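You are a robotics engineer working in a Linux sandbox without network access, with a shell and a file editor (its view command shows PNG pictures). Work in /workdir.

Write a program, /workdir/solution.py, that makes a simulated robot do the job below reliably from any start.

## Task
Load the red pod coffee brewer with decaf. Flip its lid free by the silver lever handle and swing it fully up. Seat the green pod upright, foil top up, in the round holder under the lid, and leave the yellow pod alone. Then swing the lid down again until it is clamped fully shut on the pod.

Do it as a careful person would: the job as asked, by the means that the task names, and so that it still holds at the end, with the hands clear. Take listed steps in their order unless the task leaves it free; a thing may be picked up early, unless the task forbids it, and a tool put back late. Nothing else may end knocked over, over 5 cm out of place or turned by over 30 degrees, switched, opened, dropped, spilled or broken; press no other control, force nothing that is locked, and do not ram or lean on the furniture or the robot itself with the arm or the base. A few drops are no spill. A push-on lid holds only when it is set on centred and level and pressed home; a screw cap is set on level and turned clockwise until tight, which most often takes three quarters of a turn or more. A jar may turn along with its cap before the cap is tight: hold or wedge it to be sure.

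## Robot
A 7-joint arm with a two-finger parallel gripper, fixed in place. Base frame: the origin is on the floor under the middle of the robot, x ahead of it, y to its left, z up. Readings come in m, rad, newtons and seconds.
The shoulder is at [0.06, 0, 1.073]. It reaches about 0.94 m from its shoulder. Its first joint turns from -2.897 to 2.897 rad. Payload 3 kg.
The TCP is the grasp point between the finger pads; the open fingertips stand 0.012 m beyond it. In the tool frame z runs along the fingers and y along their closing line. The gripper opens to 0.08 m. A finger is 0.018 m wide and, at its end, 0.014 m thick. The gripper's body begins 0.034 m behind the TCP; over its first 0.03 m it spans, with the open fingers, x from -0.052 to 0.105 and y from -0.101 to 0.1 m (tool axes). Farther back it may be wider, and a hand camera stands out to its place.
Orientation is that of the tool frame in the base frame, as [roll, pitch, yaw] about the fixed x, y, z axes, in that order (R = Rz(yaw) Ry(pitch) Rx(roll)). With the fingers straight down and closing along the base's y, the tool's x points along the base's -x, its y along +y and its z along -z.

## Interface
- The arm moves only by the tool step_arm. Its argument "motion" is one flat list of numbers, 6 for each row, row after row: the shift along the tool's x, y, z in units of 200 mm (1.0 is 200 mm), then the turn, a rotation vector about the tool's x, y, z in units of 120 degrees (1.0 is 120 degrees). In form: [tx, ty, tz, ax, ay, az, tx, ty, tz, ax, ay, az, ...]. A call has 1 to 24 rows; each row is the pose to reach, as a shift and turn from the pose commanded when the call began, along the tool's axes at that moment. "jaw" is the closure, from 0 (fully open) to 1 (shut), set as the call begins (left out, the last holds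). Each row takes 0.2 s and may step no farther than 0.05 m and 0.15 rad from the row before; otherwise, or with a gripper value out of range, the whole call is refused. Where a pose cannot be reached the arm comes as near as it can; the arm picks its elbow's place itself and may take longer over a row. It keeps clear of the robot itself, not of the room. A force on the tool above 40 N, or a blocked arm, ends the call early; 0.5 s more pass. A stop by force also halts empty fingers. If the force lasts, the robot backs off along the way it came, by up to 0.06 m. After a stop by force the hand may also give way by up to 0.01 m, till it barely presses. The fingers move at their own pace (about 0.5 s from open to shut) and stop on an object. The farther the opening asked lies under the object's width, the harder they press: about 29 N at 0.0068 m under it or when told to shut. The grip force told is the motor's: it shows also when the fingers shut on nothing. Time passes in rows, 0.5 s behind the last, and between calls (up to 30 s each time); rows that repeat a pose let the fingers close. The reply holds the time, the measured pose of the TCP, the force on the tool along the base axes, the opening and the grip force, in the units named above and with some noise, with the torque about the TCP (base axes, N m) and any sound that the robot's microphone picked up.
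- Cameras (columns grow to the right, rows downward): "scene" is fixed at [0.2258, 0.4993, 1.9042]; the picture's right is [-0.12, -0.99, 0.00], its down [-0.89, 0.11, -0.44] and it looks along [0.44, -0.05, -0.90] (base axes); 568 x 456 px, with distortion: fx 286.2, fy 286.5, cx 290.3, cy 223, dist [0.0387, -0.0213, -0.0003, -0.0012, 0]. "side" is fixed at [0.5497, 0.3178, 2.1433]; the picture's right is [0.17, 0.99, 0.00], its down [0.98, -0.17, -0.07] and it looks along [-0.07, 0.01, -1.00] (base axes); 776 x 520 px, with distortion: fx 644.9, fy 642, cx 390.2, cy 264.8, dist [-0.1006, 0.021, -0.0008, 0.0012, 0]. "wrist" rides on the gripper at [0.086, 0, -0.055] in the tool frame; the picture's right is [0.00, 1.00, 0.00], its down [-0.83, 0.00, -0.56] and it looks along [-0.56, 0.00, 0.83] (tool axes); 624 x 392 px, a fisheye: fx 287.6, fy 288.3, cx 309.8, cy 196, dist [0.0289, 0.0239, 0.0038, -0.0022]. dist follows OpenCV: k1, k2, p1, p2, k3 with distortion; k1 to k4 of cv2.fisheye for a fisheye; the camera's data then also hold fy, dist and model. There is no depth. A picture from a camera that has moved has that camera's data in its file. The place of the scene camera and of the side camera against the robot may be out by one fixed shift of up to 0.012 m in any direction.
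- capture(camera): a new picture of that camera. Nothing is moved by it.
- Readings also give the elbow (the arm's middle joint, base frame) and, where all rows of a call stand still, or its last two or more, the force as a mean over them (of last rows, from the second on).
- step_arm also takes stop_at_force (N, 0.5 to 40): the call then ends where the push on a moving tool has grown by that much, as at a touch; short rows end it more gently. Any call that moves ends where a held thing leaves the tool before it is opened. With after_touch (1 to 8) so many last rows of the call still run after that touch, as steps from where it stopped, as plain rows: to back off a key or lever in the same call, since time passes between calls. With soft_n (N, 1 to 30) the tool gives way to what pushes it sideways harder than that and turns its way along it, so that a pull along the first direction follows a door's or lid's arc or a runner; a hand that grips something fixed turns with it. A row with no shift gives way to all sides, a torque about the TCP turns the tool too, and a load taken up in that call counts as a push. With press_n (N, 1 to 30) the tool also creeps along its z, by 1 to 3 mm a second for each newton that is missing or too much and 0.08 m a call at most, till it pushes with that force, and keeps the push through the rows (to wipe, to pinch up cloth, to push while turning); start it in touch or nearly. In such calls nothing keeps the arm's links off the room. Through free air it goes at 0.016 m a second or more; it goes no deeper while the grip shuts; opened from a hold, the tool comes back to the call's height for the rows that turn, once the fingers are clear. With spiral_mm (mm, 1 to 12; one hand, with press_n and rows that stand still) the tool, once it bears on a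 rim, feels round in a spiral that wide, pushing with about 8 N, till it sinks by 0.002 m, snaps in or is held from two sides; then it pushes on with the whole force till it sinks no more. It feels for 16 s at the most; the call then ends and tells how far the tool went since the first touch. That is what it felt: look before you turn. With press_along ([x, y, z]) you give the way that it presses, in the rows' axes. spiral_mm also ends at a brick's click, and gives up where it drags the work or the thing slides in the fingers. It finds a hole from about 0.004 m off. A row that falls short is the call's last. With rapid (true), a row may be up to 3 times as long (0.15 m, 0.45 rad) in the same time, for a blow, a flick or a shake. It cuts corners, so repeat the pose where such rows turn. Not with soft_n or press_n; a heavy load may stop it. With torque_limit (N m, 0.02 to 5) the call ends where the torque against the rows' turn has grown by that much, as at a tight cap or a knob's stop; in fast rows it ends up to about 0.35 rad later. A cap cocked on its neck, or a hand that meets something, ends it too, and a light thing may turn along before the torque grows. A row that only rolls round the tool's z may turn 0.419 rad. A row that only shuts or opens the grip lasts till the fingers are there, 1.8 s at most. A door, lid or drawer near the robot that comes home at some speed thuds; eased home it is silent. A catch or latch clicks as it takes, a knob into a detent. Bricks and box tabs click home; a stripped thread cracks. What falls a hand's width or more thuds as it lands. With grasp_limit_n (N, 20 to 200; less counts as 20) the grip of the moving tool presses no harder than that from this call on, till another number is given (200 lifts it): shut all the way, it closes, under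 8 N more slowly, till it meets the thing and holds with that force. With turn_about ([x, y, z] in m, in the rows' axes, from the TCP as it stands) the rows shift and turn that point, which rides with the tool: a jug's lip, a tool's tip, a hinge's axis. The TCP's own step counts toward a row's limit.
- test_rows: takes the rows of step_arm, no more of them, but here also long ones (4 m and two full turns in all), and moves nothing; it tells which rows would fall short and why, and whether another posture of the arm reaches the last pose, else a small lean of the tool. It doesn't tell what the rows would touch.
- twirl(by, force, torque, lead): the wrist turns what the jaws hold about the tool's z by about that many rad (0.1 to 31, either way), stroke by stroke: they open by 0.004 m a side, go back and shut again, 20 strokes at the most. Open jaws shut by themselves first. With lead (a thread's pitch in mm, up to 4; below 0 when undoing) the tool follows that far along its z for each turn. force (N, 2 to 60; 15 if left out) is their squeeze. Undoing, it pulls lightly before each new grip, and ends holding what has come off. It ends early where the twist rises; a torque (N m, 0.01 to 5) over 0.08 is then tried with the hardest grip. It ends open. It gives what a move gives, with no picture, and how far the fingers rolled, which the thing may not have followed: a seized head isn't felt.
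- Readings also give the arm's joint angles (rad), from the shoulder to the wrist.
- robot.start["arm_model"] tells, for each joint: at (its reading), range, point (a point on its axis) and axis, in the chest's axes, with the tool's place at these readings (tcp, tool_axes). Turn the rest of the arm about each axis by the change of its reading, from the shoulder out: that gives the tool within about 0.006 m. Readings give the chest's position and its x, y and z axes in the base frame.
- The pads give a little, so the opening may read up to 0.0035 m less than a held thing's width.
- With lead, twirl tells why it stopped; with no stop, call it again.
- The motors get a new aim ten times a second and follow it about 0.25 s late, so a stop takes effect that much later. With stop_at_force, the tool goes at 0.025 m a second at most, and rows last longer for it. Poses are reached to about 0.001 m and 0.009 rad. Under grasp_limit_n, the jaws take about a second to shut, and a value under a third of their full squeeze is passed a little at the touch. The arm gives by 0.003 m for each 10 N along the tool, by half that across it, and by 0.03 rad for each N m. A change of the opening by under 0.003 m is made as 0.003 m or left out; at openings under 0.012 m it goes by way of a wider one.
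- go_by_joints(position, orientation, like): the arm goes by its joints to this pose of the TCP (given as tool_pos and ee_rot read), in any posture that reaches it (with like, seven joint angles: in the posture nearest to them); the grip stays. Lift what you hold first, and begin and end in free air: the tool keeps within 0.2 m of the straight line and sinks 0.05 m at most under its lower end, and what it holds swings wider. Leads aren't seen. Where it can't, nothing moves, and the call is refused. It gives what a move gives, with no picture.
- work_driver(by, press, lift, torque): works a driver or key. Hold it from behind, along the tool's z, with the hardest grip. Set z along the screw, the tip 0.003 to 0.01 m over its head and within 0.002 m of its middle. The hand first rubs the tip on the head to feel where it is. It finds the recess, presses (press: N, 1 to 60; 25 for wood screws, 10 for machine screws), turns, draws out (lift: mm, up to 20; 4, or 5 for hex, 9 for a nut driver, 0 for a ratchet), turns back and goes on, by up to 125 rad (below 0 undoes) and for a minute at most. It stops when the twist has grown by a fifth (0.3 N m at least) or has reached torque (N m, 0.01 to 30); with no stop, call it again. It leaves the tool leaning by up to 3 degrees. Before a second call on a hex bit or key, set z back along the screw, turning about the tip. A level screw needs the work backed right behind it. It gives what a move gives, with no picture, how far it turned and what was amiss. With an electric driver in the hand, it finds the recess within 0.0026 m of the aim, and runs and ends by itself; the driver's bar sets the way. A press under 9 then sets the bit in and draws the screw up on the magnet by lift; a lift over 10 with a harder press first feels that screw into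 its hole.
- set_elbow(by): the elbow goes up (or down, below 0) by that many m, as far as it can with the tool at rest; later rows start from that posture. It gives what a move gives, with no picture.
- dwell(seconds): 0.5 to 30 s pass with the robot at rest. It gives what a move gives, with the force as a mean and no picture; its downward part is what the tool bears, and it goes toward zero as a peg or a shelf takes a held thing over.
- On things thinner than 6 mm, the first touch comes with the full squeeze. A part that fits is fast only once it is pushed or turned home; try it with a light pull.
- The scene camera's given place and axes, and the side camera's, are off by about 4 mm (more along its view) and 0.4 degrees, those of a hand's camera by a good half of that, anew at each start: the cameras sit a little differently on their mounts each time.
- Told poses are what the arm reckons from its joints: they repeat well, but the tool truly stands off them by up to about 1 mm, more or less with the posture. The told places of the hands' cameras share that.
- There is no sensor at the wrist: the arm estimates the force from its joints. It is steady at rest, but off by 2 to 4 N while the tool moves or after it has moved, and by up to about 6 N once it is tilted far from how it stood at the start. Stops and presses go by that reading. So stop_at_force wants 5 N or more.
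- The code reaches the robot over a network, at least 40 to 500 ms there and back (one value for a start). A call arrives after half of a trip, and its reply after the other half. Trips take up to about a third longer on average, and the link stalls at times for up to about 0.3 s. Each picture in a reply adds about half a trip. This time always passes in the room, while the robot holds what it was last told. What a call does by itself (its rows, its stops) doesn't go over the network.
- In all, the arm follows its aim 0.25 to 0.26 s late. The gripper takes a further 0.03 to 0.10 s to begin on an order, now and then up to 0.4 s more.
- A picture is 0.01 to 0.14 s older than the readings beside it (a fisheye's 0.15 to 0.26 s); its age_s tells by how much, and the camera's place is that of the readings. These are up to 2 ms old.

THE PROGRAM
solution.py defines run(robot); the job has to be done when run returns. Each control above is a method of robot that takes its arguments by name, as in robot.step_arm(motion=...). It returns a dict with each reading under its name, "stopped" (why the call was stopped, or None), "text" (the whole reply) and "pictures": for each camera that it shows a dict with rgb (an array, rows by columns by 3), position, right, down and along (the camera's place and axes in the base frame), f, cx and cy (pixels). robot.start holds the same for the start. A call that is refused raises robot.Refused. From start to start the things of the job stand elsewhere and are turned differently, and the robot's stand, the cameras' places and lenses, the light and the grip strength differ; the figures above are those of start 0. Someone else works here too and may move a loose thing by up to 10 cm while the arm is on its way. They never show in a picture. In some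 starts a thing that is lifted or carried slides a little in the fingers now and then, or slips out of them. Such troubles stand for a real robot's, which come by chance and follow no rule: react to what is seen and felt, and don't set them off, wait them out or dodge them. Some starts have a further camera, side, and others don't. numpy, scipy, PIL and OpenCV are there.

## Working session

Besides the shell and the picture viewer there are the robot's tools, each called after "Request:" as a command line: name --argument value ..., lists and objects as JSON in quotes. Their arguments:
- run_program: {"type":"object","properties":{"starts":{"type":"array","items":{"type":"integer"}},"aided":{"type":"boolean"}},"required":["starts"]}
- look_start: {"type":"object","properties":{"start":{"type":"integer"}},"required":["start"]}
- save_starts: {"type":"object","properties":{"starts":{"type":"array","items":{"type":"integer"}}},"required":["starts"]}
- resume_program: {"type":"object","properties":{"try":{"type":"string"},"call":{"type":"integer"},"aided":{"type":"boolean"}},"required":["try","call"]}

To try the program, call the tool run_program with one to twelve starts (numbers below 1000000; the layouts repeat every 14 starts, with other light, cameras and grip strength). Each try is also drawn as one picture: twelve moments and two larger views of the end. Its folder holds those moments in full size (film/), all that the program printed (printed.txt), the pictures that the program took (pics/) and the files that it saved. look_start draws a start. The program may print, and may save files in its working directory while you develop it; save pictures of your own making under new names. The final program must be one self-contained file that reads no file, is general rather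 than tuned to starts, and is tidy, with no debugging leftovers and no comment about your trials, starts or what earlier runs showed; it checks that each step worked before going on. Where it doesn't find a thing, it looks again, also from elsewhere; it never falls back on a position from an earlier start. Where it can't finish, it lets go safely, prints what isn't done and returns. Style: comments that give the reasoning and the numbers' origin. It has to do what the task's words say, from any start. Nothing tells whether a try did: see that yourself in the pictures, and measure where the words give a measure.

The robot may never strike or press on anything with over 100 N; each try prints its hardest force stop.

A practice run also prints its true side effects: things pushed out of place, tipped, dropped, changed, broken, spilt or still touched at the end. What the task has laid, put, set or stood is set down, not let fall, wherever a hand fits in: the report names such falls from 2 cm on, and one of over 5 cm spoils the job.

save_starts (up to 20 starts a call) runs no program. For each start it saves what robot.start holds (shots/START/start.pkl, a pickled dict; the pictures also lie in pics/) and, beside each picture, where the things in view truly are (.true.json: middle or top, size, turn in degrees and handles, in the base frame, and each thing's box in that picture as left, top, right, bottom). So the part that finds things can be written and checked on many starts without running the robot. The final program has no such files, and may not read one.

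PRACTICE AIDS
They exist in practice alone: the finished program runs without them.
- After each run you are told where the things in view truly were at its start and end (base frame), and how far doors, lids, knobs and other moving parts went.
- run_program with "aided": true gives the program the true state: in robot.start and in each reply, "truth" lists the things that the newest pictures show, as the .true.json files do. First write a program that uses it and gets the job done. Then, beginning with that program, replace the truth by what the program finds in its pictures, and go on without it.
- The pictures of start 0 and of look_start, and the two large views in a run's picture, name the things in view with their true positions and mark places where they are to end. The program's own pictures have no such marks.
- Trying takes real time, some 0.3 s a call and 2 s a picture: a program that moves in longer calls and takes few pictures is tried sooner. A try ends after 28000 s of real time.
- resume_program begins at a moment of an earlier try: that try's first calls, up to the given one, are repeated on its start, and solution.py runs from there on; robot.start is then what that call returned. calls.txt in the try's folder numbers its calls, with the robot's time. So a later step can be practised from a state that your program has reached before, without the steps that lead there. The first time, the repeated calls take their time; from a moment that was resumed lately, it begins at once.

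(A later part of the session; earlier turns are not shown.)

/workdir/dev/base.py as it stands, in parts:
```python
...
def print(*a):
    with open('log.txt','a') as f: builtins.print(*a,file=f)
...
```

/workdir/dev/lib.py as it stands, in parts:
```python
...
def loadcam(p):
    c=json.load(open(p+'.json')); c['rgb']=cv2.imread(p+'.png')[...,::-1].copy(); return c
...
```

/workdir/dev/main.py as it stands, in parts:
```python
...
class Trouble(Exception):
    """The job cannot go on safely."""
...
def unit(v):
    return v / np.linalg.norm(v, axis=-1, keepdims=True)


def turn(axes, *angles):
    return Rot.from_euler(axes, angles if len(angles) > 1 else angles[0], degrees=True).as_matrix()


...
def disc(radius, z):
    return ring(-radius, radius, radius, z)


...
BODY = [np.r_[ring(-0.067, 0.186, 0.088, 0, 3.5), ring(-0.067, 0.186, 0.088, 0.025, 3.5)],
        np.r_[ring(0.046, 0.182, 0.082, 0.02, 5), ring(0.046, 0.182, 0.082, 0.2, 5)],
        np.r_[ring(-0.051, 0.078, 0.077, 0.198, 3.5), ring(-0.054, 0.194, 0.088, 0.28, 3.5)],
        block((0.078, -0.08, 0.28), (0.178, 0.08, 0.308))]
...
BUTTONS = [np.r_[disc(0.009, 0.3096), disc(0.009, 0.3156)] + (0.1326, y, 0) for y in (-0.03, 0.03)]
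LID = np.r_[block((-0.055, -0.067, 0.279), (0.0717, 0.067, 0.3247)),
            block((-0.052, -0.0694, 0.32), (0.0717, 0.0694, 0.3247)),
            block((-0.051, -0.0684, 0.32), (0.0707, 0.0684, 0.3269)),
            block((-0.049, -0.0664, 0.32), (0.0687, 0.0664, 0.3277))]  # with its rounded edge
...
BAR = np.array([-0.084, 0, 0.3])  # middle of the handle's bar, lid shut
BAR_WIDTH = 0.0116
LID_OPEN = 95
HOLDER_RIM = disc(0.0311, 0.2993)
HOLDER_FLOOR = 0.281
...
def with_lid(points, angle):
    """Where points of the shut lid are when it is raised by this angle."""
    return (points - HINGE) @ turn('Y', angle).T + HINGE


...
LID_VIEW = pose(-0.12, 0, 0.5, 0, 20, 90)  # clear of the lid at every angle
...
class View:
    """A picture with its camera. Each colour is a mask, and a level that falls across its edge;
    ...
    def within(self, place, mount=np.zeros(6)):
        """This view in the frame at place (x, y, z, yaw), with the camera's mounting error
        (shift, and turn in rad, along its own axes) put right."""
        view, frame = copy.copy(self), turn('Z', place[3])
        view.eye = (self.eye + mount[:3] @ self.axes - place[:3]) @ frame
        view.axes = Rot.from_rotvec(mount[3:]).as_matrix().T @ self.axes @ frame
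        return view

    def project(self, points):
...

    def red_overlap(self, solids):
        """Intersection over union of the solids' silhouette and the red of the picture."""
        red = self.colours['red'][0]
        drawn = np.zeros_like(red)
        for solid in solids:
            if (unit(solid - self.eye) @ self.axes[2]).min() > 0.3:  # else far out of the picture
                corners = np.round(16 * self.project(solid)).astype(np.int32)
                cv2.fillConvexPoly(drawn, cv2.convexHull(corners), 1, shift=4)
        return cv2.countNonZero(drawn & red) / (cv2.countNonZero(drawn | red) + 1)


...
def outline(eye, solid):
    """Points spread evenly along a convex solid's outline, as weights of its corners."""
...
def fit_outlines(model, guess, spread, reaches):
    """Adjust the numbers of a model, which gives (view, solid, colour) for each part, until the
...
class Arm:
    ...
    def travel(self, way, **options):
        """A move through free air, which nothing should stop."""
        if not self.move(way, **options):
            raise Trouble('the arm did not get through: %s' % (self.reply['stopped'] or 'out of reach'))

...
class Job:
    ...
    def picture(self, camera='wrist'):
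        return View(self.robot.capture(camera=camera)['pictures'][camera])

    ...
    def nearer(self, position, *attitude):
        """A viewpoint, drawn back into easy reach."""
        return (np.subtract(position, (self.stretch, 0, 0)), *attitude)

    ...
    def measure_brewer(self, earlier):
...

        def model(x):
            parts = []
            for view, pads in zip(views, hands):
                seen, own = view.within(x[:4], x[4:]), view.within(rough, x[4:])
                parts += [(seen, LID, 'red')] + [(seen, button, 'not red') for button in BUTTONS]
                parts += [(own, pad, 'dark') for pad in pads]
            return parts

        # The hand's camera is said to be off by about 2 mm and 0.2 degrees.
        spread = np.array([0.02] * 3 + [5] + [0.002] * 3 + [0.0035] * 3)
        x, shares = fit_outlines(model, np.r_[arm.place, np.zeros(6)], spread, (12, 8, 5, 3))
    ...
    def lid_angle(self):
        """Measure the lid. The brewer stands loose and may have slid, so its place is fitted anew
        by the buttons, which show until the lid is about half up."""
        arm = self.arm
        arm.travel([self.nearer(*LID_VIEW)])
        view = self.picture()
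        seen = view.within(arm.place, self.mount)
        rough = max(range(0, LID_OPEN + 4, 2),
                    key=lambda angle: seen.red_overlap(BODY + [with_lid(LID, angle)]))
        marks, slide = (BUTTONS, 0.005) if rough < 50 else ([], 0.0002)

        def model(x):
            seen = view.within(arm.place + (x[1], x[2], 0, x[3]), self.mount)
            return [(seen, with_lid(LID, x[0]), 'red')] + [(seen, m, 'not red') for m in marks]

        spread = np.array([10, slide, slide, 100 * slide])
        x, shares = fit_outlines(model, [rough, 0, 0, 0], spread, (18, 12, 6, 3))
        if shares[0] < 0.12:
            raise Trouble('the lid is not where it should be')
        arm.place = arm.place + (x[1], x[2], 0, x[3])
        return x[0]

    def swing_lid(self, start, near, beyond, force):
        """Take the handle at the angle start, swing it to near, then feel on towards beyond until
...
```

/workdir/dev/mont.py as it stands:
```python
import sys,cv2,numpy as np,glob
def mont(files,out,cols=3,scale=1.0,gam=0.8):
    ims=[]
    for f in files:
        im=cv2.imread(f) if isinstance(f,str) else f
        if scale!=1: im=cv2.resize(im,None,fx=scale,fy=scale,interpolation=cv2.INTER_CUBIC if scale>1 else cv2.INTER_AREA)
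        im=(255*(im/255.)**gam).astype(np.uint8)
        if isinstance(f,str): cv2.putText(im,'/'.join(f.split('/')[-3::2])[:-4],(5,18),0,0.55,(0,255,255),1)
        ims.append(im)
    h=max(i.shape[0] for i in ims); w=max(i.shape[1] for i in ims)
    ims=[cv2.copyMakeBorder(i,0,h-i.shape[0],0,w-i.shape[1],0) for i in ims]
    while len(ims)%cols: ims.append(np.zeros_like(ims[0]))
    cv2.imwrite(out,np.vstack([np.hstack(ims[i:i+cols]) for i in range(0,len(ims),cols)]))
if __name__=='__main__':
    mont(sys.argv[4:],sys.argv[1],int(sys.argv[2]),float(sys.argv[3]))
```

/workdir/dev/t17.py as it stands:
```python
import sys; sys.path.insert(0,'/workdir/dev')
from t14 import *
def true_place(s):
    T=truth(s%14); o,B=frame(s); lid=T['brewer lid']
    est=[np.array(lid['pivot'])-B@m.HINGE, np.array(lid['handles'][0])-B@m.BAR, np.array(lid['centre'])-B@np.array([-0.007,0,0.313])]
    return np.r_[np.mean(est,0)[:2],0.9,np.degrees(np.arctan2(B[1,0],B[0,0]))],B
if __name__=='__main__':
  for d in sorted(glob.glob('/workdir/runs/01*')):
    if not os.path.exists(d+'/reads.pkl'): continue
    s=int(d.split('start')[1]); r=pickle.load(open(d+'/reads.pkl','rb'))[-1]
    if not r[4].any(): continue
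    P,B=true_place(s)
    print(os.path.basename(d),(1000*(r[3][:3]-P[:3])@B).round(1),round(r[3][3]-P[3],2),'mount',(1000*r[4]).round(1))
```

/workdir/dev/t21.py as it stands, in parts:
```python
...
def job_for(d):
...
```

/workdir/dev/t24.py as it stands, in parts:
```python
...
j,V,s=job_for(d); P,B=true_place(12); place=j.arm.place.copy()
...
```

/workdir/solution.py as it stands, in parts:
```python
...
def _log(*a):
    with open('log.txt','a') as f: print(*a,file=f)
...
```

```bash
cd /workdir; cat dev/t24.py; echo ------; cat dev/t22.py; echo -----; cat dev/harness.py; echo ----; cat dev/tail.py; echo ----; cat dev/bar.py; echo ---; cat dev/mk.sh dev/lg.sh; ls runs | tail -30
```

```text
import sys; sys.path.insert(0,'/workdir/dev')
from t21 import *
d='/workdir/runs/013_start12'; reads=pickle.load(open(d+'/reads.pkl','rb'))
files=wr(d); cams=[json.load(open(f+'.json')) for f in files]
def match(r):
    p=np.array(r[2]['tool_pos']); R=Rot.from_euler('xyz',r[2]['ee_rot']).as_matrix(); e=p+R@[0.086,0,-0.055]
    return files[int(np.argmin([np.linalg.norm(e-c['position']) for c in cams]))]
import t21
lv=[f for f,c in zip(files,cams) if abs(c['position'][2]-1.45)<0.02 and np.linalg.norm(np.array(c['position'])-json.load(open(files[-1]+'.json'))['position'])<0.005]
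t21.views=lambda d:[(r,match(r)) for r in reads]
j,V,s=job_for(d); P,B=true_place(12); place=j.arm.place.copy()
for f in lv:
    j.arm.place=place.copy(); j.arm.queue=[(reads[-1],f)]
    print(f[-9:],j.lid_angle(),1000*(j.arm.place-P)[:3]@B)
------
import sys; sys.path.insert(0,'/workdir/dev')
from t21 import *
ims=[]
for d,ang,k in (('012_start7',92.4,0),('012_start4',94,1)):
    j,V,s=job_for('/workdir/runs/'+d)
    f=[f for r,f in V if r[0].startswith('lid_angle')][k]
    c=loadcam(f); v=m.View(c).within(j.arm.place,j.mount)
    im=cv2.resize((255*(c['rgb'][0:250,250:550,::-1]/255.)**0.6).astype(np.uint8),None,fx=3.2,fy=3.2,interpolation=cv2.INTER_CUBIC)
    P=lambda X:((v.project(X)-[250,0]+0.5)*3.2).round().astype(np.int32)
    for solid in (m.with_lid(m.LID,ang),m.HOLDER_RIM):
        for q in P(m.outline(v.eye,solid)@solid): cv2.circle(im,tuple(q),2,(0,255,0),-1)
    for q in P(m.with_lid(m.LID[:8],ang)): cv2.circle(im,tuple(q),3,(255,255,0),-1)
    ims.append(im)
cv2.imwrite('/tmp/m.png',np.vstack(ims))
-----


# ---- practice harness: puts the pod in an awkward state once
import os, zlib
MODE = '@MODE@'
_seat = Job.seat
def _truth(job, tag):
    r = job.robot.capture(camera='wrist')
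    for t in r.get('truth', []):
        if 'pod' in str(t.get('name')) and 'brewer' not in str(t.get('name')):
            _log('   TRUTH', tag, {k: v for k, v in t.items() if k not in ('box',)})
def seat(self):
    if getattr(self, 'messed', False):
        return _seat(self)
    self.messed = True
    arm = self.arm
    rng = np.random.default_rng(zlib.crc32(self.robot.start['pictures']['scene']['rgb'].tobytes()))
    if MODE == 'tip':
        for _ in range(50):
            spot = np.array([rng.uniform(-0.27, -0.11), rng.uniform(0.0, 0.25), 0.05])
            h = rng.uniform(-130, 220)
            if self.yellow is not None and np.linalg.norm(spot - self.yellow.top) < 0.09: continue
            try:
                route = self.plan([(spot, h, -33, 0)]); break
            except Trouble: pass
        print('HARNESS tip at', spot, h)
        self.carry(route.down + [route.goal])
        arm.grip(FOR_POD); self.holding = None
        arm.travel(route.up)
        return None
    if MODE == 'drop':
        z = rng.uniform(0.08, 0.3)
        p, a = arm.pose
        print('HARNESS drop from', z)
        self.carry([(np.r_[p[:2], z], a)])
        arm.grip(FOR_POD); self.holding = None
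        arm.travel([(p, a)])
        return None
    if MODE == 'holder':
        off = np.r_[rng.uniform(-0.025, 0.0), rng.uniform(-0.015, 0.015), 0]
        z = rng.uniform(0.345, 0.37)
        print('HARNESS drop over holder', off, z)
        self.carry(arm.swing((FRONT, 0.05, 0.37), 0, self.pod_tilt) + [pose(off[0], off[1], 0.37, 0, self.pod_tilt), pose(off[0], off[1], z, 0, self.pod_tilt)])
        arm.grip(FOR_POD); self.holding = None
        arm.travel([pose(off[0], off[1], 0.37, 0, self.pod_tilt)])
        arm.travel(arm.swing(*self.nearer(*HOLDER_VIEW)), opening=FOR_POD)
        return self.see_pods()
Job.seat = seat
----


# ---- development logging
import inspect, re
np.set_printoptions(precision=4,suppress=True,linewidth=250)
def _log(*a):
    with open('log.txt','a') as f: print(*a,file=f)
_send=Arm.send
def send(self,motion,**kw):
    mp=lambda r:(np.array(r['tool_pos']),Rot.from_euler('xyz',r['ee_rot']).as_matrix())
    c=getattr(self,'cmd',None) or mp(self.reply); row=np.array(motion)[-1]
    c=(c[0]+c[1]@row[:3]*0.2,c[1]@Rot.from_rotvec(row[3:]*120,degrees=True).as_matrix())
    _send(self,motion,**kw); n=mp(self.reply); self.cmd=n if self.reply['stopped'] else c
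    _log('      E',(1000*(n[0]-c[0])@turn('Z',self.place[3])).round(1),(1000*Rot.from_matrix(n[1]@c[1].T).as_rotvec()@turn('Z',self.place[3])).round(1))
    r=self.reply; p,R=self.pose; B=turn('Z',self.place[3])
    who=[f.function for f in inspect.stack()[1:6] if f.function not in ('move','travel','run','<lambda>')][:2]
    _log('/'.join(who),'t=%.1f'%r['t'],'p',p,'F',(np.array(r['force'])@B).round(1),'w',r['gripper_width'],'q',np.round(r['joint angles'],2),'elb',self.local(np.array(r['elbow']))[0].round(2),(r['stopped'] or '')[:70],re.findall(r'heard.*',r['text']))
Arm.send=send
_fit=fit_outlines
def fit_outlines(model,guess,spread,reaches):
    x,s=_fit(model,guess,spread,reaches); _log('   FIT',inspect.stack()[1].function,model(x)[0][2],np.array(guess,float),'->',x,s.round(2)); return x,s
_plan=Job.plan
def plan(self,options):
    r=_plan(self,options); _log('   PLAN',r.goal[0],r.heading,r.tilt,'room',round(self.clearance([r.goal]),4)); return r
Job.plan=plan
_pic=Job.picture
_reads=[]
def picture(self,camera='wrist'):
    import pickle,inspect
    _reads.append((inspect.stack()[1].function+'/'+inspect.stack()[2].function,camera,{k:self.arm.reply[k] for k in ('tool_pos','ee_rot','gripper_width')},self.arm.place.copy(),self.mount.copy())); pickle.dump(_reads,open('reads.pkl','wb'))
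    return _pic(self,camera)
Job.picture=picture
----


# ---- practice: true place of the bar in the tool frame
_send2 = Arm.send
def send2(self, motion, **kw):
    _send2(self, motion, **kw)
    who = [f.function for f in inspect.stack()[1:6]]
    if 'truth' in self.robot.start and ('swing_lid' in who or 'let_go_of_handle' in who):
        for cam in ('wrist', 'scene'):
            r = self.robot.capture(camera=cam)
            L = [t for t in r['truth'] if t['name'] == 'brewer lid']
            if L: break
        if L:
            t = L[0]; p, R = self.pose
            h = self.local(np.array(t['handles'][0]))[0]; pv = self.local(np.array(t['pivot']))[0]
            _log('      BAR in tool', (1000 * (h - p) @ R).round(1)[1:], 'pivot off', (1000 * (pv - HINGE)).round(1), {k: v for k, v in t.items() if k.startswith('turned') or k in ('at', 'angle', 'now')})
Arm.send = send2
---
#!/bin/bash
cd /workdir
if [ -z "$1" ]; then cat dev/main.py dev/tail.py > solution.py; else (cat dev/main.py dev/tail.py; sed "s/@MODE@/$1/" dev/harness.py) > solution.py; fi
python -c "import ast;ast.parse(open('solution.py').read())"
#!/bin/bash
# usage: lg.sh run [from-pattern]
sed 's/  */ /g; s/ q \[[^]]*\]//; s/elb \[[^]]*\]//; s/the force on the tool changed by as much as was aske\?/FORCE/; s/\[\] *$//' /workdir/runs/$1/log.txt | grep -v '^ E ' | cut -c1-170 | sed -n "/${2:-find_brewer}/,\$p"
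008_start11
008_start12
008_start13
008_start15
008_start18
008_start5
008_start6
008_start8
008_start9
009_start20
010_start14
010_start16
010_start19
010_start21
010_start22
010_start24
011_start0
011_start1
011_start2
011_start3
011_start4
011_start5
012_start1
012_start11
012_start12
012_start4
012_start7
012_start9
013_start11
013_start12
```

```bash
cd /workdir; cat dev/t21.py | head -60; cat > dev/t25.py <<'E'
import sys; sys.path.insert(0,'/workdir/dev')
exec(open('/workdir/dev/t24.py').read().split("for f in lv:")[0])
ims=[]
for f in lv:
    j.arm.place=place.copy(); j.arm.queue=[(reads[-1],f)]
    a=j.lid_angle(); print(f,a)
    if 10<a<80:
        c=loadcam(f); v=m.View(c).within(j.arm.place,j.mount)
        im=cv2.resize((255*(c['rgb'][0:300,200:550,::-1]/255.)**0.6).astype(np.uint8),None,fx=3,fy=3,interpolation=cv2.INTER_CUBIC)
        P=lambda X:((v.project(X)-[200,0]+0.5)*3).round().astype(np.int32)
        for ang,col in ((a,(0,255,0)),(37,(255,255,0))):
            solid=m.with_lid(m.LID,ang)
            for q in P(m.outline(v.eye,solid)@solid): cv2.circle(im,tuple(q),2,col,-1)
        ims.append(im)
cv2.imwrite('/tmp/m.png',ims[0])
E
python dev/t25.py; grep -n BAR runs/013_start12/log.txt | tail -30
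```

```text
# replay the seeing on saved runs with the new calibration
import sys; sys.path.insert(0,'/workdir/dev')
from t17 import *
import types
class FakeArm(m.Arm):
    def travel(self,*a,**k):
        r,f=self.queue.pop(0); self.reply=dict(self.reply,**r[2]); self.file=f
def job_for(d):
    s=int(d.split('start')[1]); st=start(s%14)
    V=list(views(d)); j=m.Job(types.SimpleNamespace(start=st)); j.arm=FakeArm(j.robot)
    j.picture=lambda: m.View(loadcam(j.arm.file))
    j.arm.queue=[v for v in V if v[0][0].startswith('measure_brewer')][:4]
    if len(j.arm.queue)<4: return None,V,s
    j.arm.place=j.arm.queue[0][0][3]
    assert j.measure_brewer([])
    return j,V,s
if __name__=='__main__':
  _f=m.fit_outlines; last=[]
  def ff(*a):
    r=_f(*a); last[:]=r; return r
  m.fit_outlines=ff
  for pat in sys.argv[1:]:
    for d in sorted(glob.glob('/workdir/runs/'+pat)):
        if not os.path.exists(d+'/reads.pkl'): continue
        j,V,s=job_for(d)
        if j is None: continue
        P,B=true_place(s); place=j.arm.place.copy(); out=[]
        for v in V:
            j.arm.place=place.copy()
            if v[0][0].startswith('lid_angle'):
                j.arm.queue=[v]; a=j.lid_angle(); out.append('%.1f %s %s'%(a,(1000*np.r_[last[0][1:3],0]@B)[:2].round(1),last[1].round(2)))
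            if 'measure_holder' in v[0][0]:
                j.arm.queue=[v]; j.measure_holder(); out.append('H%s'%(1000*(j.arm.place-P)[:3]@B)[:2].round(1))
        print(os.path.basename(d),(1000*(place[:3]-P[:3])@B).round(1),' | '.join(out))
/workdir/runs/013_start12/pics/037_wrist 93.75912622017293
/workdir/runs/013_start12/pics/112_wrist 93.6233401839771
/workdir/runs/013_start12/pics/127_wrist 42.81153635631578
/workdir/runs/013_start12/pics/140_wrist 42.56627095640194
/workdir/runs/013_start12/pics/154_wrist 41.81194995782971
16:      BAR in tool [ 1.6 48. ] pivot off [-0.8  1.1  1.7] {'now': -0.0}
19:      BAR in tool [0.5 0.7] pivot off [-0.8  1.1  1.7] {'now': -0.0}
22:      BAR in tool [-0.1  0.7] pivot off [-0.8  1.1  1.7] {'now': -0.0}
25:      BAR in tool [ 0.3 -0.2] pivot off [-0.8  1.1  1.7] {'now': 64.0}
28:      BAR in tool [ 0.1 -1.1] pivot off [-0.8  1.1  1.7] {'now': 90.4}
31:      BAR in tool [ 0.5 -0.9] pivot off [-0.8  1.1  1.7] {'now': 95.0}
34:      BAR in tool [-1.7 -0.8] pivot off [-0.8  1.1  1.7] {'now': 94.5}
37:      BAR in tool [-3.2 46.3] pivot off [-0.8  1.1  1.7] {'now': 93.4}
163:      BAR in tool [-3.1 42.2] pivot off [-0.8  1.1  1.7] {'now': 93.4}
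166:      BAR in tool [-4.4 -3.7] pivot off [-0.8  1.1  1.7] {'now': 93.8}
169:      BAR in tool [ 0.4 -5.1] pivot off [-0.8  1.1  1.7] {'now': 95.0}
172:      BAR in tool [  0.2 -12.1] pivot off [-15.    1.1   1.7] {'now': 37.2}
175:      BAR in tool [  2.3 -11.9] pivot off [-15.    1.1   1.7] {'now': 37.2}
178:      BAR in tool [ 2.3 37.7] pivot off [-15.    1.1   1.7] {'now': 37.2}
184:      BAR in tool [ 1.7 35.1] pivot off [-15.    1.1   1.7] {'now': 37.2}
187:      BAR in tool [  2.2 -13. ] pivot off [-15.    1.1   1.7] {'now': 37.2}
190:      BAR in tool [ -1.8 -12.3] pivot off [-15.    1.1   1.7] {'now': 35.6}
193:      BAR in tool [  1.4 -12.9] pivot off [-15.    1.1   1.7] {'now': 36.8}
196:      BAR in tool [ 1.3 37. ] pivot off [-15.    1.1   1.7] {'now': 36.8}
202:      BAR in tool [ 1.5 34.2] pivot off [-15.    1.1   1.7] {'now': 36.8}
205:      BAR in tool [  1.6 -12.4] pivot off [-15.    1.1   1.7] {'now': 36.5}
208:      BAR in tool [ -1.3 -11.8] pivot off [-15.    1.1   1.7] {'now': 35.4}
211:      BAR in tool [  2.  -12.4] pivot off [-15.    1.1   1.7] {'now': 36.5}
214:      BAR in tool [ 1.2 36.6] pivot off [-15.    1.1   1.7] {'now': 36.5}
```

View /tmp/m.png

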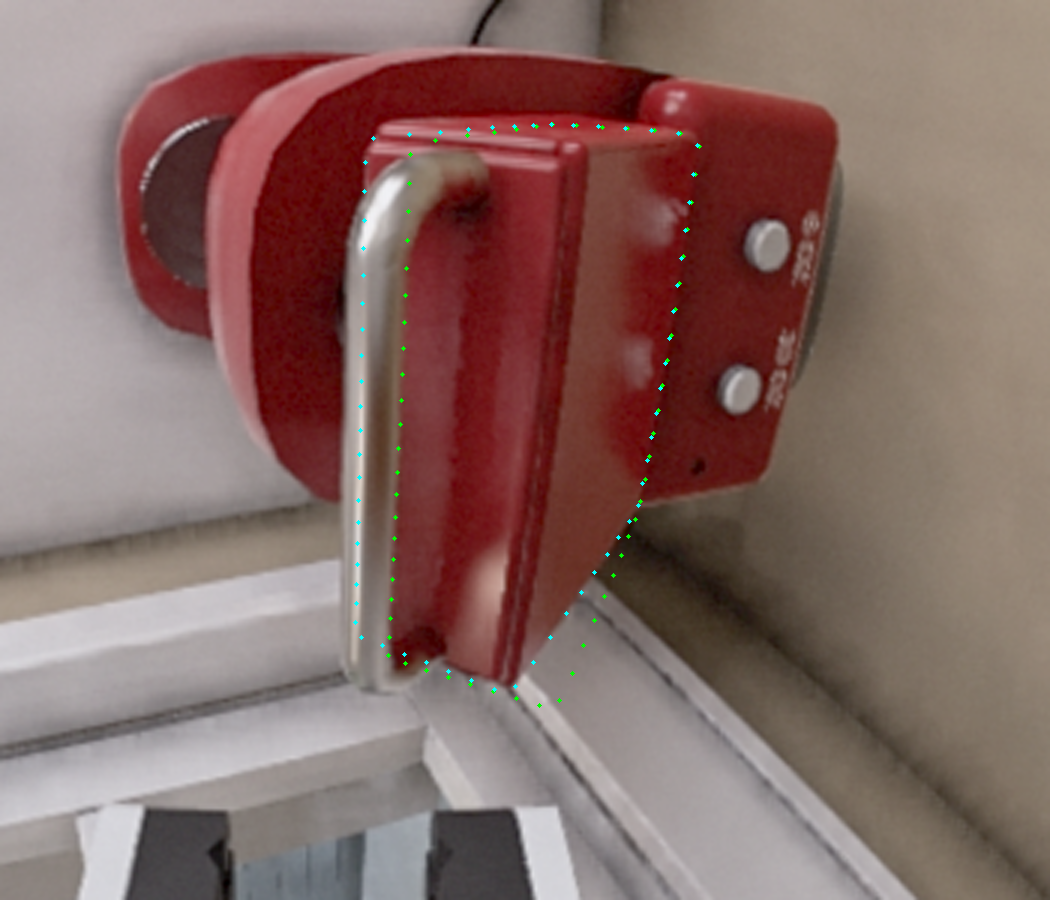

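```bash
cd /workdir; cp dev/main.py dev/main_v2.py; python - <<'E'
s=open('dev/main.py').read()
s=s.replace("""BAR_WIDTH = 0.0116
""","""BAR_WIDTH = 0.0116
ROD = np.r_[disc(BAR_WIDTH / 2, -0.045), disc(BAR_WIDTH / 2, 0.045)] @ turn('X', 90) + BAR
""")
old=s[s.index("        def model(x):\n            seen = view.within(arm.place + (x[1], x[2], 0, x[3]), self.mount)"):s.index("        if shares[0] < 0.12:")]
new='''        def model(x):
            seen = view.within(arm.place + (x[1], x[2], 0, x[3]), self.mount)
            silver = [with_lid(ROD, x[0])] + marks
            return [(seen, with_lid(LID, x[0]), 'red')] + [(seen, s, 'not red') for s in silver]

        # Half up, the bar hides the lid's front edge and can be taken for it: try from both sides.
        spread = np.array([10, slide, slide, 100 * slide])
        x, shares = max((fit_outlines(model, [rough + off, 0, 0, 0], spread, (18, 12, 6, 3))
                         for off in (-4, 0, 4)), key=lambda fit: fit[1].sum())
'''
s=s.replace(old,new)
open('dev/main.py','w').write(s)
E
cat > dev/t26.py <<'E'
import sys; sys.path.insert(0,'/workdir/dev')
exec(open('/workdir/dev/t24.py').read().split("for f in lv:")[0])
_f=m.fit_outlines
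def ff(*a):
    r=_f(*a); print('    ',a[1][0],r[0].round(4),r[1].round(2)); return r
m.fit_outlines=ff
for f in lv:
    j.arm.place=place.copy(); j.arm.queue=[(reads[-1],f)]
    print(f[-9:],j.lid_angle(),1000*(j.arm.place-P)[:3]@B)
E
python dev/t26.py; time python dev/t21.py '012*' '010*'
```

```text
     90 [84.6494  0.     -0.     -0.0002] [0.05 0.39]
     94 [93.7274  0.      0.      0.    ] [0.47 0.  ]
     98 [93.7346  0.      0.      0.    ] [0.47 0.  ]
037_wrist 93.7273662672237 [-0.026  -0.8151  0.3435]
     90 [84.7035  0.     -0.     -0.0002] [0.06 0.41]
     94 [93.6024  0.      0.      0.0001] [0.47 0.  ]
     98 [93.5852  0.      0.      0.0001] [0.47 0.  ]
012_start1 [ 0.6 -0.2  0.1] 92.1 [ 0. -0.] [0.25 0.02] | H[-0.1 -0.6] | 92.5 [ 0. -0.] [0.27 0.  ] | -2.5 [ 0.5 -0.6] [0.19 0.48 0.7  0.62]Traceback (most recent call last):
  File "/workdir/dev/t26.py", line 9, in <module>
    print(f[-9:],j.lid_angle(),1000*(j.arm.place-P)[:3]@B)
                 ~~~~~~~~~~~^^
  File "/workdir/dev/main.py", line 633, in lid_angle
    raise Trouble('the lid is not where it should be')
main.Trouble: the lid is not where it should be
Traceback (most recent call last):
  File "/workdir/dev/t21.py", line 31, in <module>
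    j.arm.queue=[v]; a=j.lid_angle(); out.append('%.1f %s %s'%(a,(1000*np.r_[last[0][1:3],0]@B)[:2].round(1),last[1].round(2)))
                       ~~~~~~~~~~~^^
  File "/workdir/dev/main.py", line 633, in lid_angle
    raise Trouble('the lid is not where it should be')
main.Trouble: the lid is not where it should be

real	0m1.720s
user	0m2.049s
sys	0m0.036s
```

```bash
cd /workdir; cp dev/main_v2.py dev/main.py; dev/mk.sh; cat >> solution.py <<'E'


def open_lid(self, angle):
    arm = self.arm
    for goal in (8, 16, 25, 33, 42, 50, 58, 66, 75, 84):
        self.swing_lid(angle, goal - 1, goal, 12)
        arm.travel([self.nearer(*LID_VIEW)])
        self.picture()
        r = self.robot.capture(camera='scene')
        angle = [t for t in r['truth'] if t['name'] == 'brewer lid'][0]['now']
        _log('LIDTRUE', angle)
    raise Trouble('data only')
Job.open_lid = open_lid
E
```

```text
(no output)
```

Request:
run_program --starts '[11,4]' --aided true

```text
start 11: the program ran to its end; ended at 182 s after 121 calls; force stops 0; side effects: none; picture: runs/014_start11/film.png
truly, at the start (base frame, m): brewer lid middle [0.661, 0.413, 1.213], turned to -0.0 degrees (shut 0.0, open 95.0); decaf pod middle [0.434, 0.472, 0.92], turned -84.0 degrees
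truly, at the end (base frame, m): brewer lid middle [0.702, 0.455, 1.305], turned to 84.0 degrees (shut 0.0, open 95.0); decaf pod middle [0.434, 0.472, 0.92], turned -84.0 degrees; brewer pod holder top [0.665, 0.418, 1.179], turned -45.0 degrees; back window middle [0.674, 0.04, 1.315], slid to 0.0 (shut 0.0, open 0.36); back window lock middle [0.666, 0.034, 1.573], turned to 0.0 degrees (shut 0.0, open 100.0); large cup button middle [0.78, 0.49, 1.214], slid to -0.0 (shut 0.0, open 0.004); small cup button middle [0.738, 0.532, 1.214], slid to -0.0 (shut 0.0, open 0.004); pod coffee brewer middle [0.731, 0.483, 1.055], turned -45.0 degrees
truly, parts that move: brewer lid turns from 0 (shut) to 95 (open) degrees: -0 at the start, -0 to 84 on the way, 84 at the end; back window slides from 0 (shut) to 360 (open) mm: 0 at the start, 0 to 0 on the way, 0 at the end; back window lock turns from 0 (shut) to 100 (open) degrees: 0 at the start, 0 to 0 on the way, 0 at the end; small cup button slides from 0 (shut) to 4 (open) mm: -0 at the start, -0 to -0 on the way, -0 at the end; large cup button slides from 0 (shut) to 4 (open) mm: -0 at the start, -0 to -0 on the way, -0 at the end
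Not done: raising the lid, seating the green pod, shutting the lid (data only).

start 4: the program ran to its end; ended at 201 s after 121 calls; force stops 0; side effects: none; picture: runs/014_start4/film.png
truly, at the start (base frame, m): brewer lid middle [0.625, 0.378, 1.213], turned to -0.0 degrees (shut 0.0, open 95.0); decaf pod middle [0.348, 0.286, 0.92], turned -97.0 degrees; brewer pod holder top [0.63, 0.383, 1.179], turned -45.0 degrees; back window lock middle [0.631, -0.001, 1.573], turned to 0.0 degrees (shut 0.0, open 100.0); back window middle [0.638, 0.005, 1.315], slid to 0.0 (shut 0.0, open 0.36)
truly, at the end (base frame, m): brewer lid middle [0.667, 0.419, 1.305], turned to 84.0 degrees (shut 0.0, open 95.0); decaf pod middle [0.348, 0.286, 0.92], turned -97.0 degrees; brewer pod holder top [0.63, 0.383, 1.179], turned -45.0 degrees; back window middle [0.638, 0.005, 1.315], slid to 0.0 (shut 0.0, open 0.36); small cup button middle [0.702, 0.497, 1.214], slid to -0.0 (shut 0.0, open 0.004); large cup button middle [0.745, 0.455, 1.214], slid to -0.0 (shut 0.0, open 0.004); back window lock middle [0.631, -0.001, 1.573], turned to 0.0 degrees (shut 0.0, open 100.0); pod coffee brewer middle [0.696, 0.448, 1.055], turned -45.0 degrees
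truly, parts that move: brewer lid turns from 0 (shut) to 95 (open) degrees: -0 at the start, -0 to 84 on the way, 84 at the end; back window lock turns from 0 (shut) to 100 (open) degrees: 0 at the start, 0 to 0 on the way, 0 at the end; back window slides from 0 (shut) to 360 (open) mm: 0 at the start, 0 to 0 on the way, 0 at the end; small cup button slides from 0 (shut) to 4 (open) mm: -0 at the start, -0 to -0 on the way, -0 at the end; large cup button slides from 0 (shut) to 4 (open) mm: -0 at the start, -0 to -0 on the way, -0 at the end
Not done: raising the lid, seating the green pod, shutting the lid (data only).
```

```bash
cd /workdir; cat > dev/t27.py <<'E'
import sys; sys.path.insert(0,'/workdir/dev')
from t21 import *
_f=m.fit_outlines; last=[]
def ff(*a):
    r=_f(*a); last[:]=[*r,a[1][0]]; return r
m.fit_outlines=ff
fs=[]
for d in sorted(glob.glob('/workdir/runs/014*')):
    j,V,s=job_for(d); P,B=true_place(s); place=j.arm.place.copy()
    T=[float(l.split()[1]) for l in open(d+'/log.txt') if l.startswith('LIDTRUE')]
    for v,t in zip([v for v in V if v[0][0].startswith('open_lid')],T):
        out=[]
        for off in ((0,0),(0.008,0),(-0.008,0.002)):
            j.arm.place=place+np.r_[B@np.r_[off,0],0]; j.arm.queue=[v]
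            try: a=j.lid_angle()
            except m.Trouble: a=np.nan
            out.append('%5.1f r%d %s %s'%(a-t,last[2],(1000*(j.arm.place-P)[:3]@B)[:2].round(1),last[1].round(2)))
        print(t,' | '.join(out)); fs.append(v[1]+'.png')
open('/tmp/fs','w').write(' '.join(fs))
E
python dev/t27.py; python dev/mont.py /tmp/m.png 4 0.7 $(cut -d' ' -f1-10 /tmp/fs)
```

```text
7.3   0.3 r8 [-0.4  0.1] [0.27 0.83 0.73] |   0.1 r6 [-0.2  0. ] [0.27 0.83 0.75] |   0.4 r10 [-0.6  0.2] [0.27 0.83 0.77]
15.2  -0.9 r16 [-0.4 -0.5] [0.41 0.83 0.77] |  -1.1 r14 [-0.2 -0.5] [0.39 0.83 0.75] |  -0.8 r18 [-0.6 -0.4] [0.39 0.83 0.77]
24.7   5.2 r26 [-1.1 -0. ] [0.36 0.84 0.83] |   5.1 r24 [-0.9 -0. ] [0.36 0.83 0.81] |   5.3 r28 [-1.3  0.1] [0.36 0.84 0.78]
32.8   8.0 r34 [-0.4  0.3] [0.33 0.84 0.8 ] |   7.9 r30 [-0.2  0.2] [0.33 0.84 0.81] |   8.1 r40 [-0.7  0.2] [0.33 0.84 0.78]
41.6   0.3 r42 [-0.9  0.9] [0.34 0.83 0.8 ] |   0.2 r40 [-0.7  0.8] [0.34 0.83 0.8 ] |   0.4 r46 [-1.1  1. ] [0.33 0.83 0.83]
49.7   0.3 r50 [-0.8  0.5] [0.41] |  -8.2 r48 [30.4 -3.8] [0.27 0.45 0.33] |   2.5 r54 [-8.9  2.5] [0.3]
57.7  -9.3 r50 [-0.9  0.5] [0.36] |  -2.0 r56 [7.1 0.5] [0.36] |  -7.1 r52 [-8.9  2.5] [0.38]
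65.7  -4.6 r62 [-0.9  0.5] [0.36] |  -6.6 r60 [7.1 0.5] [0.33] |  -2.5 r64 [-8.9  2.5] [0.33]
74.8   1.3 r76 [-0.9  0.5] [0.42] |  -1.0 r74 [7.1 0.5] [0.31] |   3.7 r78 [-8.9  2.5] [0.28]
84.0   0.1 r84 [-0.9  0.5] [0.48] |  -2.7 r82 [7.1 0.5] [0.31] |   3.1 r88 [-8.8  2.5] [0.36]
8.1   0.0 r8 [0.  0.3] [0.3  0.64 1.  ] |  -0.0 r8 [0.2 0.3] [0.3  0.67 1.  ] |   0.2 r10 [-0.1  0.5] [0.3  0.66 1.  ]
15.4   0.4 r16 [-0.3  0.9] [0.3  0.84 0.89] |   0.2 r14 [-0.2  0.8] [0.3  0.84 0.89] |   0.4 r18 [-0.4  1. ] [0.28 0.84 0.89]
24.8  -0.3 r24 [-0.1  0.6] [0.44 0.88 0.72] |  -0.4 r22 [0.1 0.6] [0.44 0.89 0.73] |  -0.1 r28 [-0.3  0.7] [0.44 0.89 0.7 ]
33.0   5.1 r34 [-0.2  1.1] [0.31 0.86 0.94] |   5.1 r32 [-0.1  1.1] [0.31 0.86 0.95] |   5.2 r38 [-0.3  1.2] [0.31 0.86 0.94]
41.8   0.0 r42 [-0.5  1.2] [0.23 0.97 0.89] |  -0.1 r38 [-0.4  1.2] [0.25 0.97 0.91] |   0.1 r46 [-0.6  1.3] [0.25 0.97 0.89]
49.9   0.2 r50 [-0.2  0.3] [0.34] |   0.3 r48 [-0.5  1. ] [0.38 1.   1.  ] |   3.3 r54 [-8.2  2.3] [0.17]
58.2   0.4 r60 [-0.2  0.3] [0.48] |  -2.0 r56 [7.8 0.3] [0.34] |   2.9 r62 [-8.2  2.3] [0.33]
66.0  -7.0 r60 [-0.2  0.3] [0.33] |  -9.4 r58 [7.8 0.3] [0.3] |  -4.6 r62 [-8.2  2.3] [0.34]
74.8  -1.3 r74 [-0.2  0.3] [0.34] |  -3.8 r72 [7.8 0.3] [0.34] |   1.0 r76 [-8.2  2.3] [0.27]
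84.0  -0.1 r84 [-0.2  0.3] [0.44] |  -2.9 r82 [7.8 0.3] [0.31] |   3.0 r88 [-8.2  2.3] [0.38]
```

View /tmp/m.png

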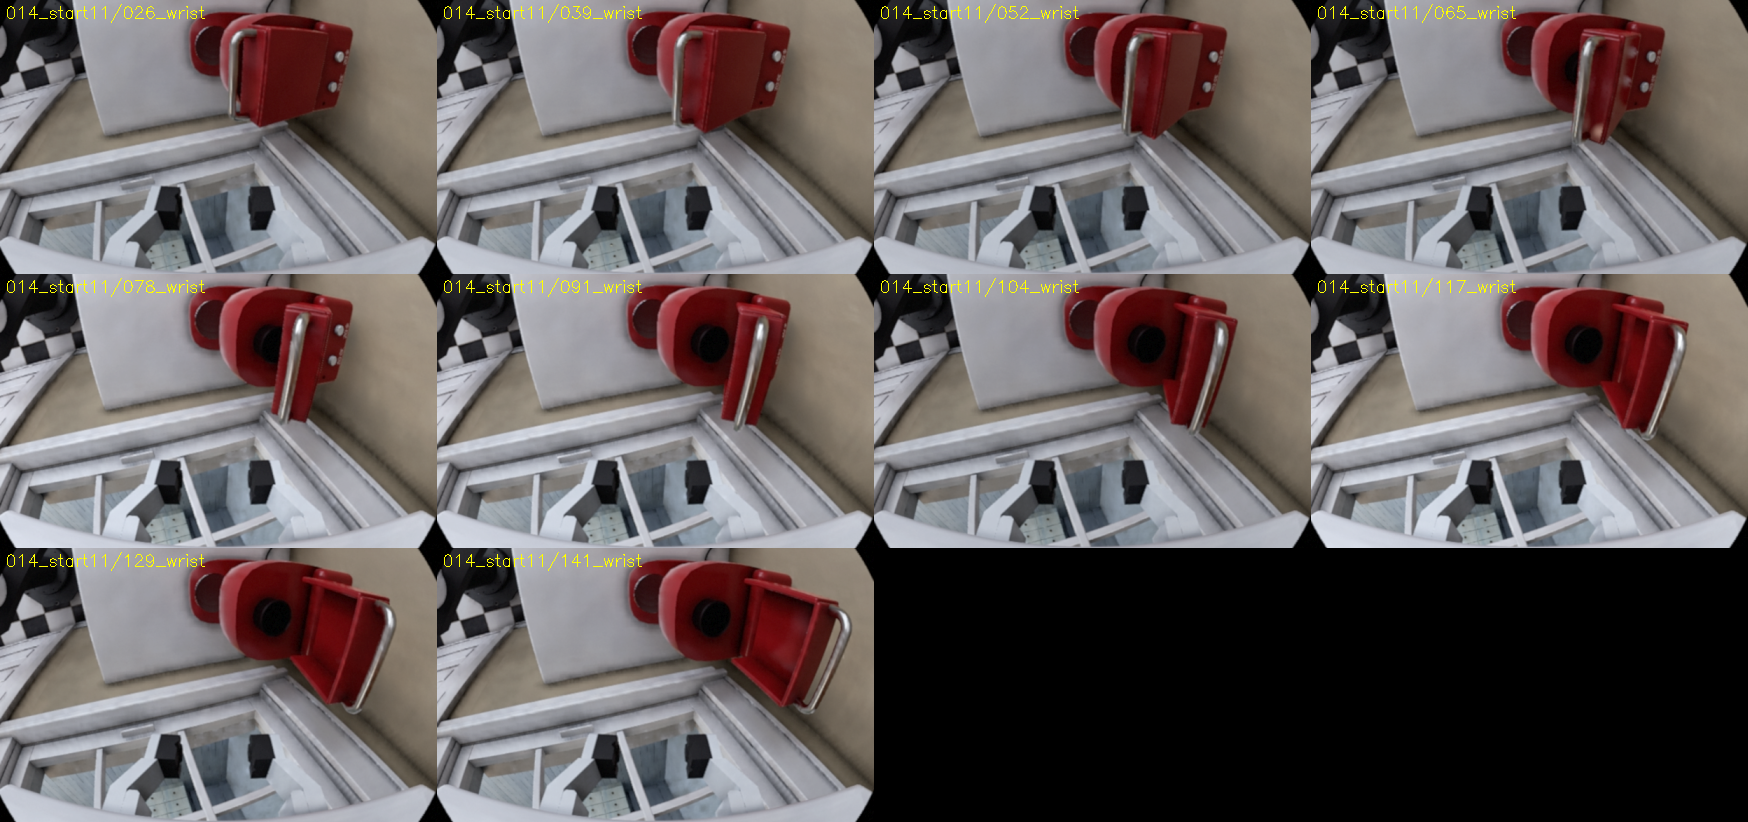

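```bash
cd /workdir; python - <<'E'
s=open('dev/main.py').read()
s=s.replace("""BAR_WIDTH = 0.0116
""","""BAR_WIDTH = 0.0116
ROD = np.r_[disc(BAR_WIDTH / 2, -0.045), disc(BAR_WIDTH / 2, 0.045)] @ turn('X', 90) + BAR
""")
old=s[s.index("    def red_overlap(self, solids):"):s.index("        return cv2.countNonZero(drawn & red)")]
new='''    def red_overlap(self, solids, covers=()):
        """Intersection over union of the red of the picture and the solids' silhouette, less
        the covers in front of them."""
        red = self.colours['red'][0]
        drawn = np.zeros_like(red)
        for solid, value in [(s, 1) for s in solids] + [(s, 0) for s in covers]:
            if (unit(solid - self.eye) @ self.axes[2]).min() > 0.3:  # else far out of the picture
                corners = np.round(16 * self.project(solid)).astype(np.int32)
                cv2.fillConvexPoly(drawn, cv2.convexHull(corners), value, shift=4)
'''
s=s.replace(old,new)
old=s[s.index("        rough = max(range(0, LID_OPEN + 4, 2),"):s.index("        spread = np.array([10, slide, slide, 100 * slide])")]
new='''        rough = max(range(0, LID_OPEN + 4, 2), key=lambda angle: seen.red_overlap(
            BODY + [with_lid(LID, angle)], [with_lid(ROD, angle)]))
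        marks, slide = (BUTTONS, 0.005) if rough < 46 else ([], 0.0002)
        # Part way up, the handle covers the lid's edges, but stands out well against it.
        solid, colour = (ROD, 'not red') if 20 < rough < 72 else (LID, 'red')

        def model(x):
            seen = view.within(arm.place + (x[1], x[2], 0, x[3]), self.mount)
            return [(seen, with_lid(solid, x[0]), colour)] + [(seen, m, 'not red') for m in marks]

'''
s=s.replace(old,new)
open('dev/main.py','w').write(s)
E
python dev/t27.py; python dev/t24.py
```

```text
7.3   0.3 r8 [-0.4  0.1] [0.27 0.83 0.73] |  -0.0 r0 [-0.2 -0.1] [0.27 0.83 0.75] |   0.4 r12 [-0.6  0.3] [0.27 0.83 0.78]
15.2  -0.9 r16 [-0.4 -0.5] [0.41 0.83 0.77] |  -1.2 r10 [-0.2 -0.6] [0.41 0.83 0.8 ] |  -0.8 r20 [-0.6 -0.4] [0.39 0.83 0.75]
24.7  -0.0 r24 [-1.1 -0.2] [0.77 0.84 0.78] |  -0.1 r22 [-1.  -0.2] [0.77 0.84 0.8 ] |   0.1 r28 [-1.3 -0. ] [0.77 0.84 0.78]
32.8  -0.1 r32 [-0.6  0.1] [0.77 0.84 0.8 ] |  -0.2 r30 [-0.4  0.1] [0.77 0.84 0.8 ] |  -0.1 r36 [-0.8  0.2] [0.77 0.84 0.78]
41.6  -0.0 r42 [-1.1  0.8] [0.88 0.83 0.81] |  -0.1 r40 [-1.   0.7] [0.88 0.83 0.81] |   0.0 r44 [-1.3  0.9] [0.88 0.83 0.8 ]
49.7  -0.1 r50 [-0.9  0.5] [0.88] |  -1.9 r48 [7.1 0.5] [0.88] |   1.7 r52 [-8.9  2.5] [0.84]
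57.7  -0.1 r58 [-0.9  0.5] [0.86] |  -1.8 r56 [7.1 0.5] [0.88] |   1.5 r60 [-8.9  2.5] [0.86]
65.7  -0.0 r66 [-0.9  0.5] [0.44] |  -1.6 r64 [7.1 0.5] [0.44] |   1.6 r68 [-8.9  2.5] [0.44]
74.8   1.3 r76 [-0.9  0.5] [0.42] |  -1.0 r74 [7.1 0.5] [0.31] |   3.7 r78 [-8.9  2.5] [0.28]
84.0   0.1 r84 [-0.9  0.5] [0.48] |  -2.7 r82 [7.1 0.5] [0.31] |   3.1 r88 [-8.8  2.5] [0.36]
8.1  -0.0 r6 [0.1 0.3] [0.3  0.64 1.  ] |  -0.0 r6 [0.2 0.3] [0.3  0.67 1.  ] |   0.2 r12 [-0.1  0.5] [0.3  0.66 1.  ]
15.4   0.2 r14 [-0.3  0.8] [0.28 0.83 0.89] |   0.1 r6 [-0.2  0.8] [0.28 0.84 0.91] |   0.4 r20 [-0.4  1. ] [0.3  0.83 0.89]
24.8  -0.5 r24 [0.1 0.8] [0.66 0.88 0.73] |  -0.4 r20 [0.  0.6] [0.44 0.86 0.73] |  -0.4 r28 [-0.1  0.9] [0.66 0.86 0.73]
33.0  -0.1 r32 [-0.2  0.9] [0.7  0.86 0.94] |  -0.2 r30 [-0.1  0.9] [0.7  0.86 0.94] |  -0.1 r36 [-0.4  0.9] [0.7  0.86 0.94]
41.8  -0.0 r42 [-0.6  1.1] [0.72 0.97 0.89] |  -0.1 r38 [-0.5  1.1] [0.73 0.97 0.89] |  -0.0 r44 [-0.7  1.1] [0.73 0.97 0.89]
49.9  -0.2 r50 [-0.2  0.3] [0.83] |  -2.4 r48 [7.8 0.3] [0.86] |   2.1 r52 [-8.2  2.3] [0.73]
58.2  -0.1 r58 [-0.2  0.3] [0.81] |  -2.1 r56 [7.8 0.3] [0.84] |   1.9 r60 [-8.2  2.3] [0.8]
66.0  -0.1 r66 [-0.2  0.3] [0.44] |  -1.9 r64 [7.8 0.3] [0.44] |   1.7 r68 [-8.2  2.3] [0.44]
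74.8  -1.3 r76 [-0.2  0.3] [0.34] |  -3.8 r74 [7.8 0.3] [0.34] |   1.0 r78 [-8.2  2.3] [0.28]
84.0  -0.1 r84 [-0.2  0.3] [0.44] |  -2.9 r82 [7.8 0.3] [0.31] |   3.0 r88 [-8.2  2.3] [0.38]
037_wrist 93.75912622017293 [-0.0307 -0.8114  0.3435]
112_wrist 93.6233401839771 [-0.0276 -0.8139  0.3435]
127_wrist 36.71673498235652 [-13.614   -0.5863   0.3435]
140_wrist 36.452012130999655 [-13.8121  -0.6341   0.3435]
154_wrist 36.06118065486961 [-13.7276  -0.2841   0.3435]
```

```bash
cd /workdir; time python dev/t21.py '012*' '010*' '011*' 2>&1 | cut -c1-220; dev/mk.sh; cat dev/bar.py >> solution.py
```

```text
012_start1 [ 0.6 -0.2  0.1] 92.2 [ 0. -0.] [0.25] | H[-0.1 -0.6] | 92.4 [ 0. -0.] [0.27] | -0.1 [0.8 0.1] [0.25 0.72 0.62]
012_start11 [-1.3  0.4  0.3] 91.5 [ 0. -0.] [0.41] | H[-1.2 -0.1] | 91.3 [ 0. -0.] [0.42] | 0.4 [-2.5 -0.6] [0.27 0.83 0.83]
012_start12 [ 0.2 -0.8  0.2] 93.6 [0. 0.] [0.48] | H[ 0.1 -1. ] | 93.5 [0. 0.] [0.47]
012_start4 [-0.2  0.5 -0.7] 93.6 [0. 0.] [0.45] | H[ 0.3 -0. ] | 93.8 [0. 0.] [0.47] | 0.5 [-0.4  0.2] [0.25 0.8  1.  ]
012_start7 [ 0.5 -0.1 -0.3] 92.5 [-0.  0.] [0.41] | H[-0.1 -0.5]
012_start9 [-0.2 -0.7 -0.5] 93.5 [0. 0.] [0.28] | H[-0.1 -1.3] | 93.6 [0. 0.] [0.27] | 0.4 [0.7 0.1] [0.25 0.92 0.84]
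010_start14 [-0.4  0.4 -0.1] 93.9 [ 0. -0.] [0.45] | H[-0.5  0.4] | 93.7 [0. 0.] [0.41] | 0.2 [0.5 0. ] [0.27 0.8  0.91]
010_start16 [0.9 0.  0. ] 93.8 [0. 0.] [0.42] | H[ 0.6 -0.2] | 93.7 [0. 0.] [0.47] | 0.4 [ 0.5 -0.3] [0.25 0.78 0.86]
010_start19 [ 0.5  1.3 -0.8] 93.8 [0. 0.] [0.3] | H[0.8 0.9] | 94.4 [0. 0.] [0.34] | 0.6 [ 1.1 -0.1] [0.28 0.66 0.86]
010_start21 [-0.4 -0.7  0.2] 94.0 [ 0. -0.] [0.41] | H[ 0.  -0.8] | 94.1 [0. 0.] [0.41] | 0.2 [0.6 0.1] [0.25 0.86 0.86]
010_start22 [-0.3 -0.4  0.3] 94.0 [0. 0.] [0.47] | H[-0.2 -0. ] | 93.7 [0. 0.] [0.47] | 0.1 [-2.7 -0.4] [0.27 0.95 1.  ]
010_start24 [-0.4  0.1  0.3] 94.4 [0. 0.] [0.39] | H[-0.3  0. ] | 94.3 [0. 0.] [0.41] | 0.5 [ 0.4 -0.3] [0.25 0.66 0.95]
011_start0 [ 1.2  0.6 -0.5] 93.3 [0. 0.] [0.27] | H[0.9 0.3] | 93.0 [0. 0.] [0.25] | 0.3 [0.5 0.3] [0.23 0.92 0.86]
011_start2 [-1.  -0.4  0. ] 92.7 [0. 0.] [0.42] | H[-1.5 -0.6] | 92.8 [0. 0.] [0.39] | 0.4 [-0.5  0.3] [0.25 0.94 0.97]
011_start3 [-0.3 -0.2  0.7] 92.8 [0. 0.] [0.45] | H[ 0.3 -0.7] | 92.9 [0. 0.] [0.45] | 0.3 [0.4 0.1] [0.27 0.81 0.8 ]
011_start4 [ 0.   0.4 -0.7] 92.7 [0. 0.] [0.45] | H[0.5 0.1]
011_start5 [0.2 0.  0.1] 92.3 [0. 0.] [0.45] | H[ 0.8 -0.4] | 92.1 [0. 0.] [0.45] | 0.3 [-0.   0.5] [0.25 0.75 0.88]
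real	0m11.418s
user	0m16.349s
sys	0m0.298s
```

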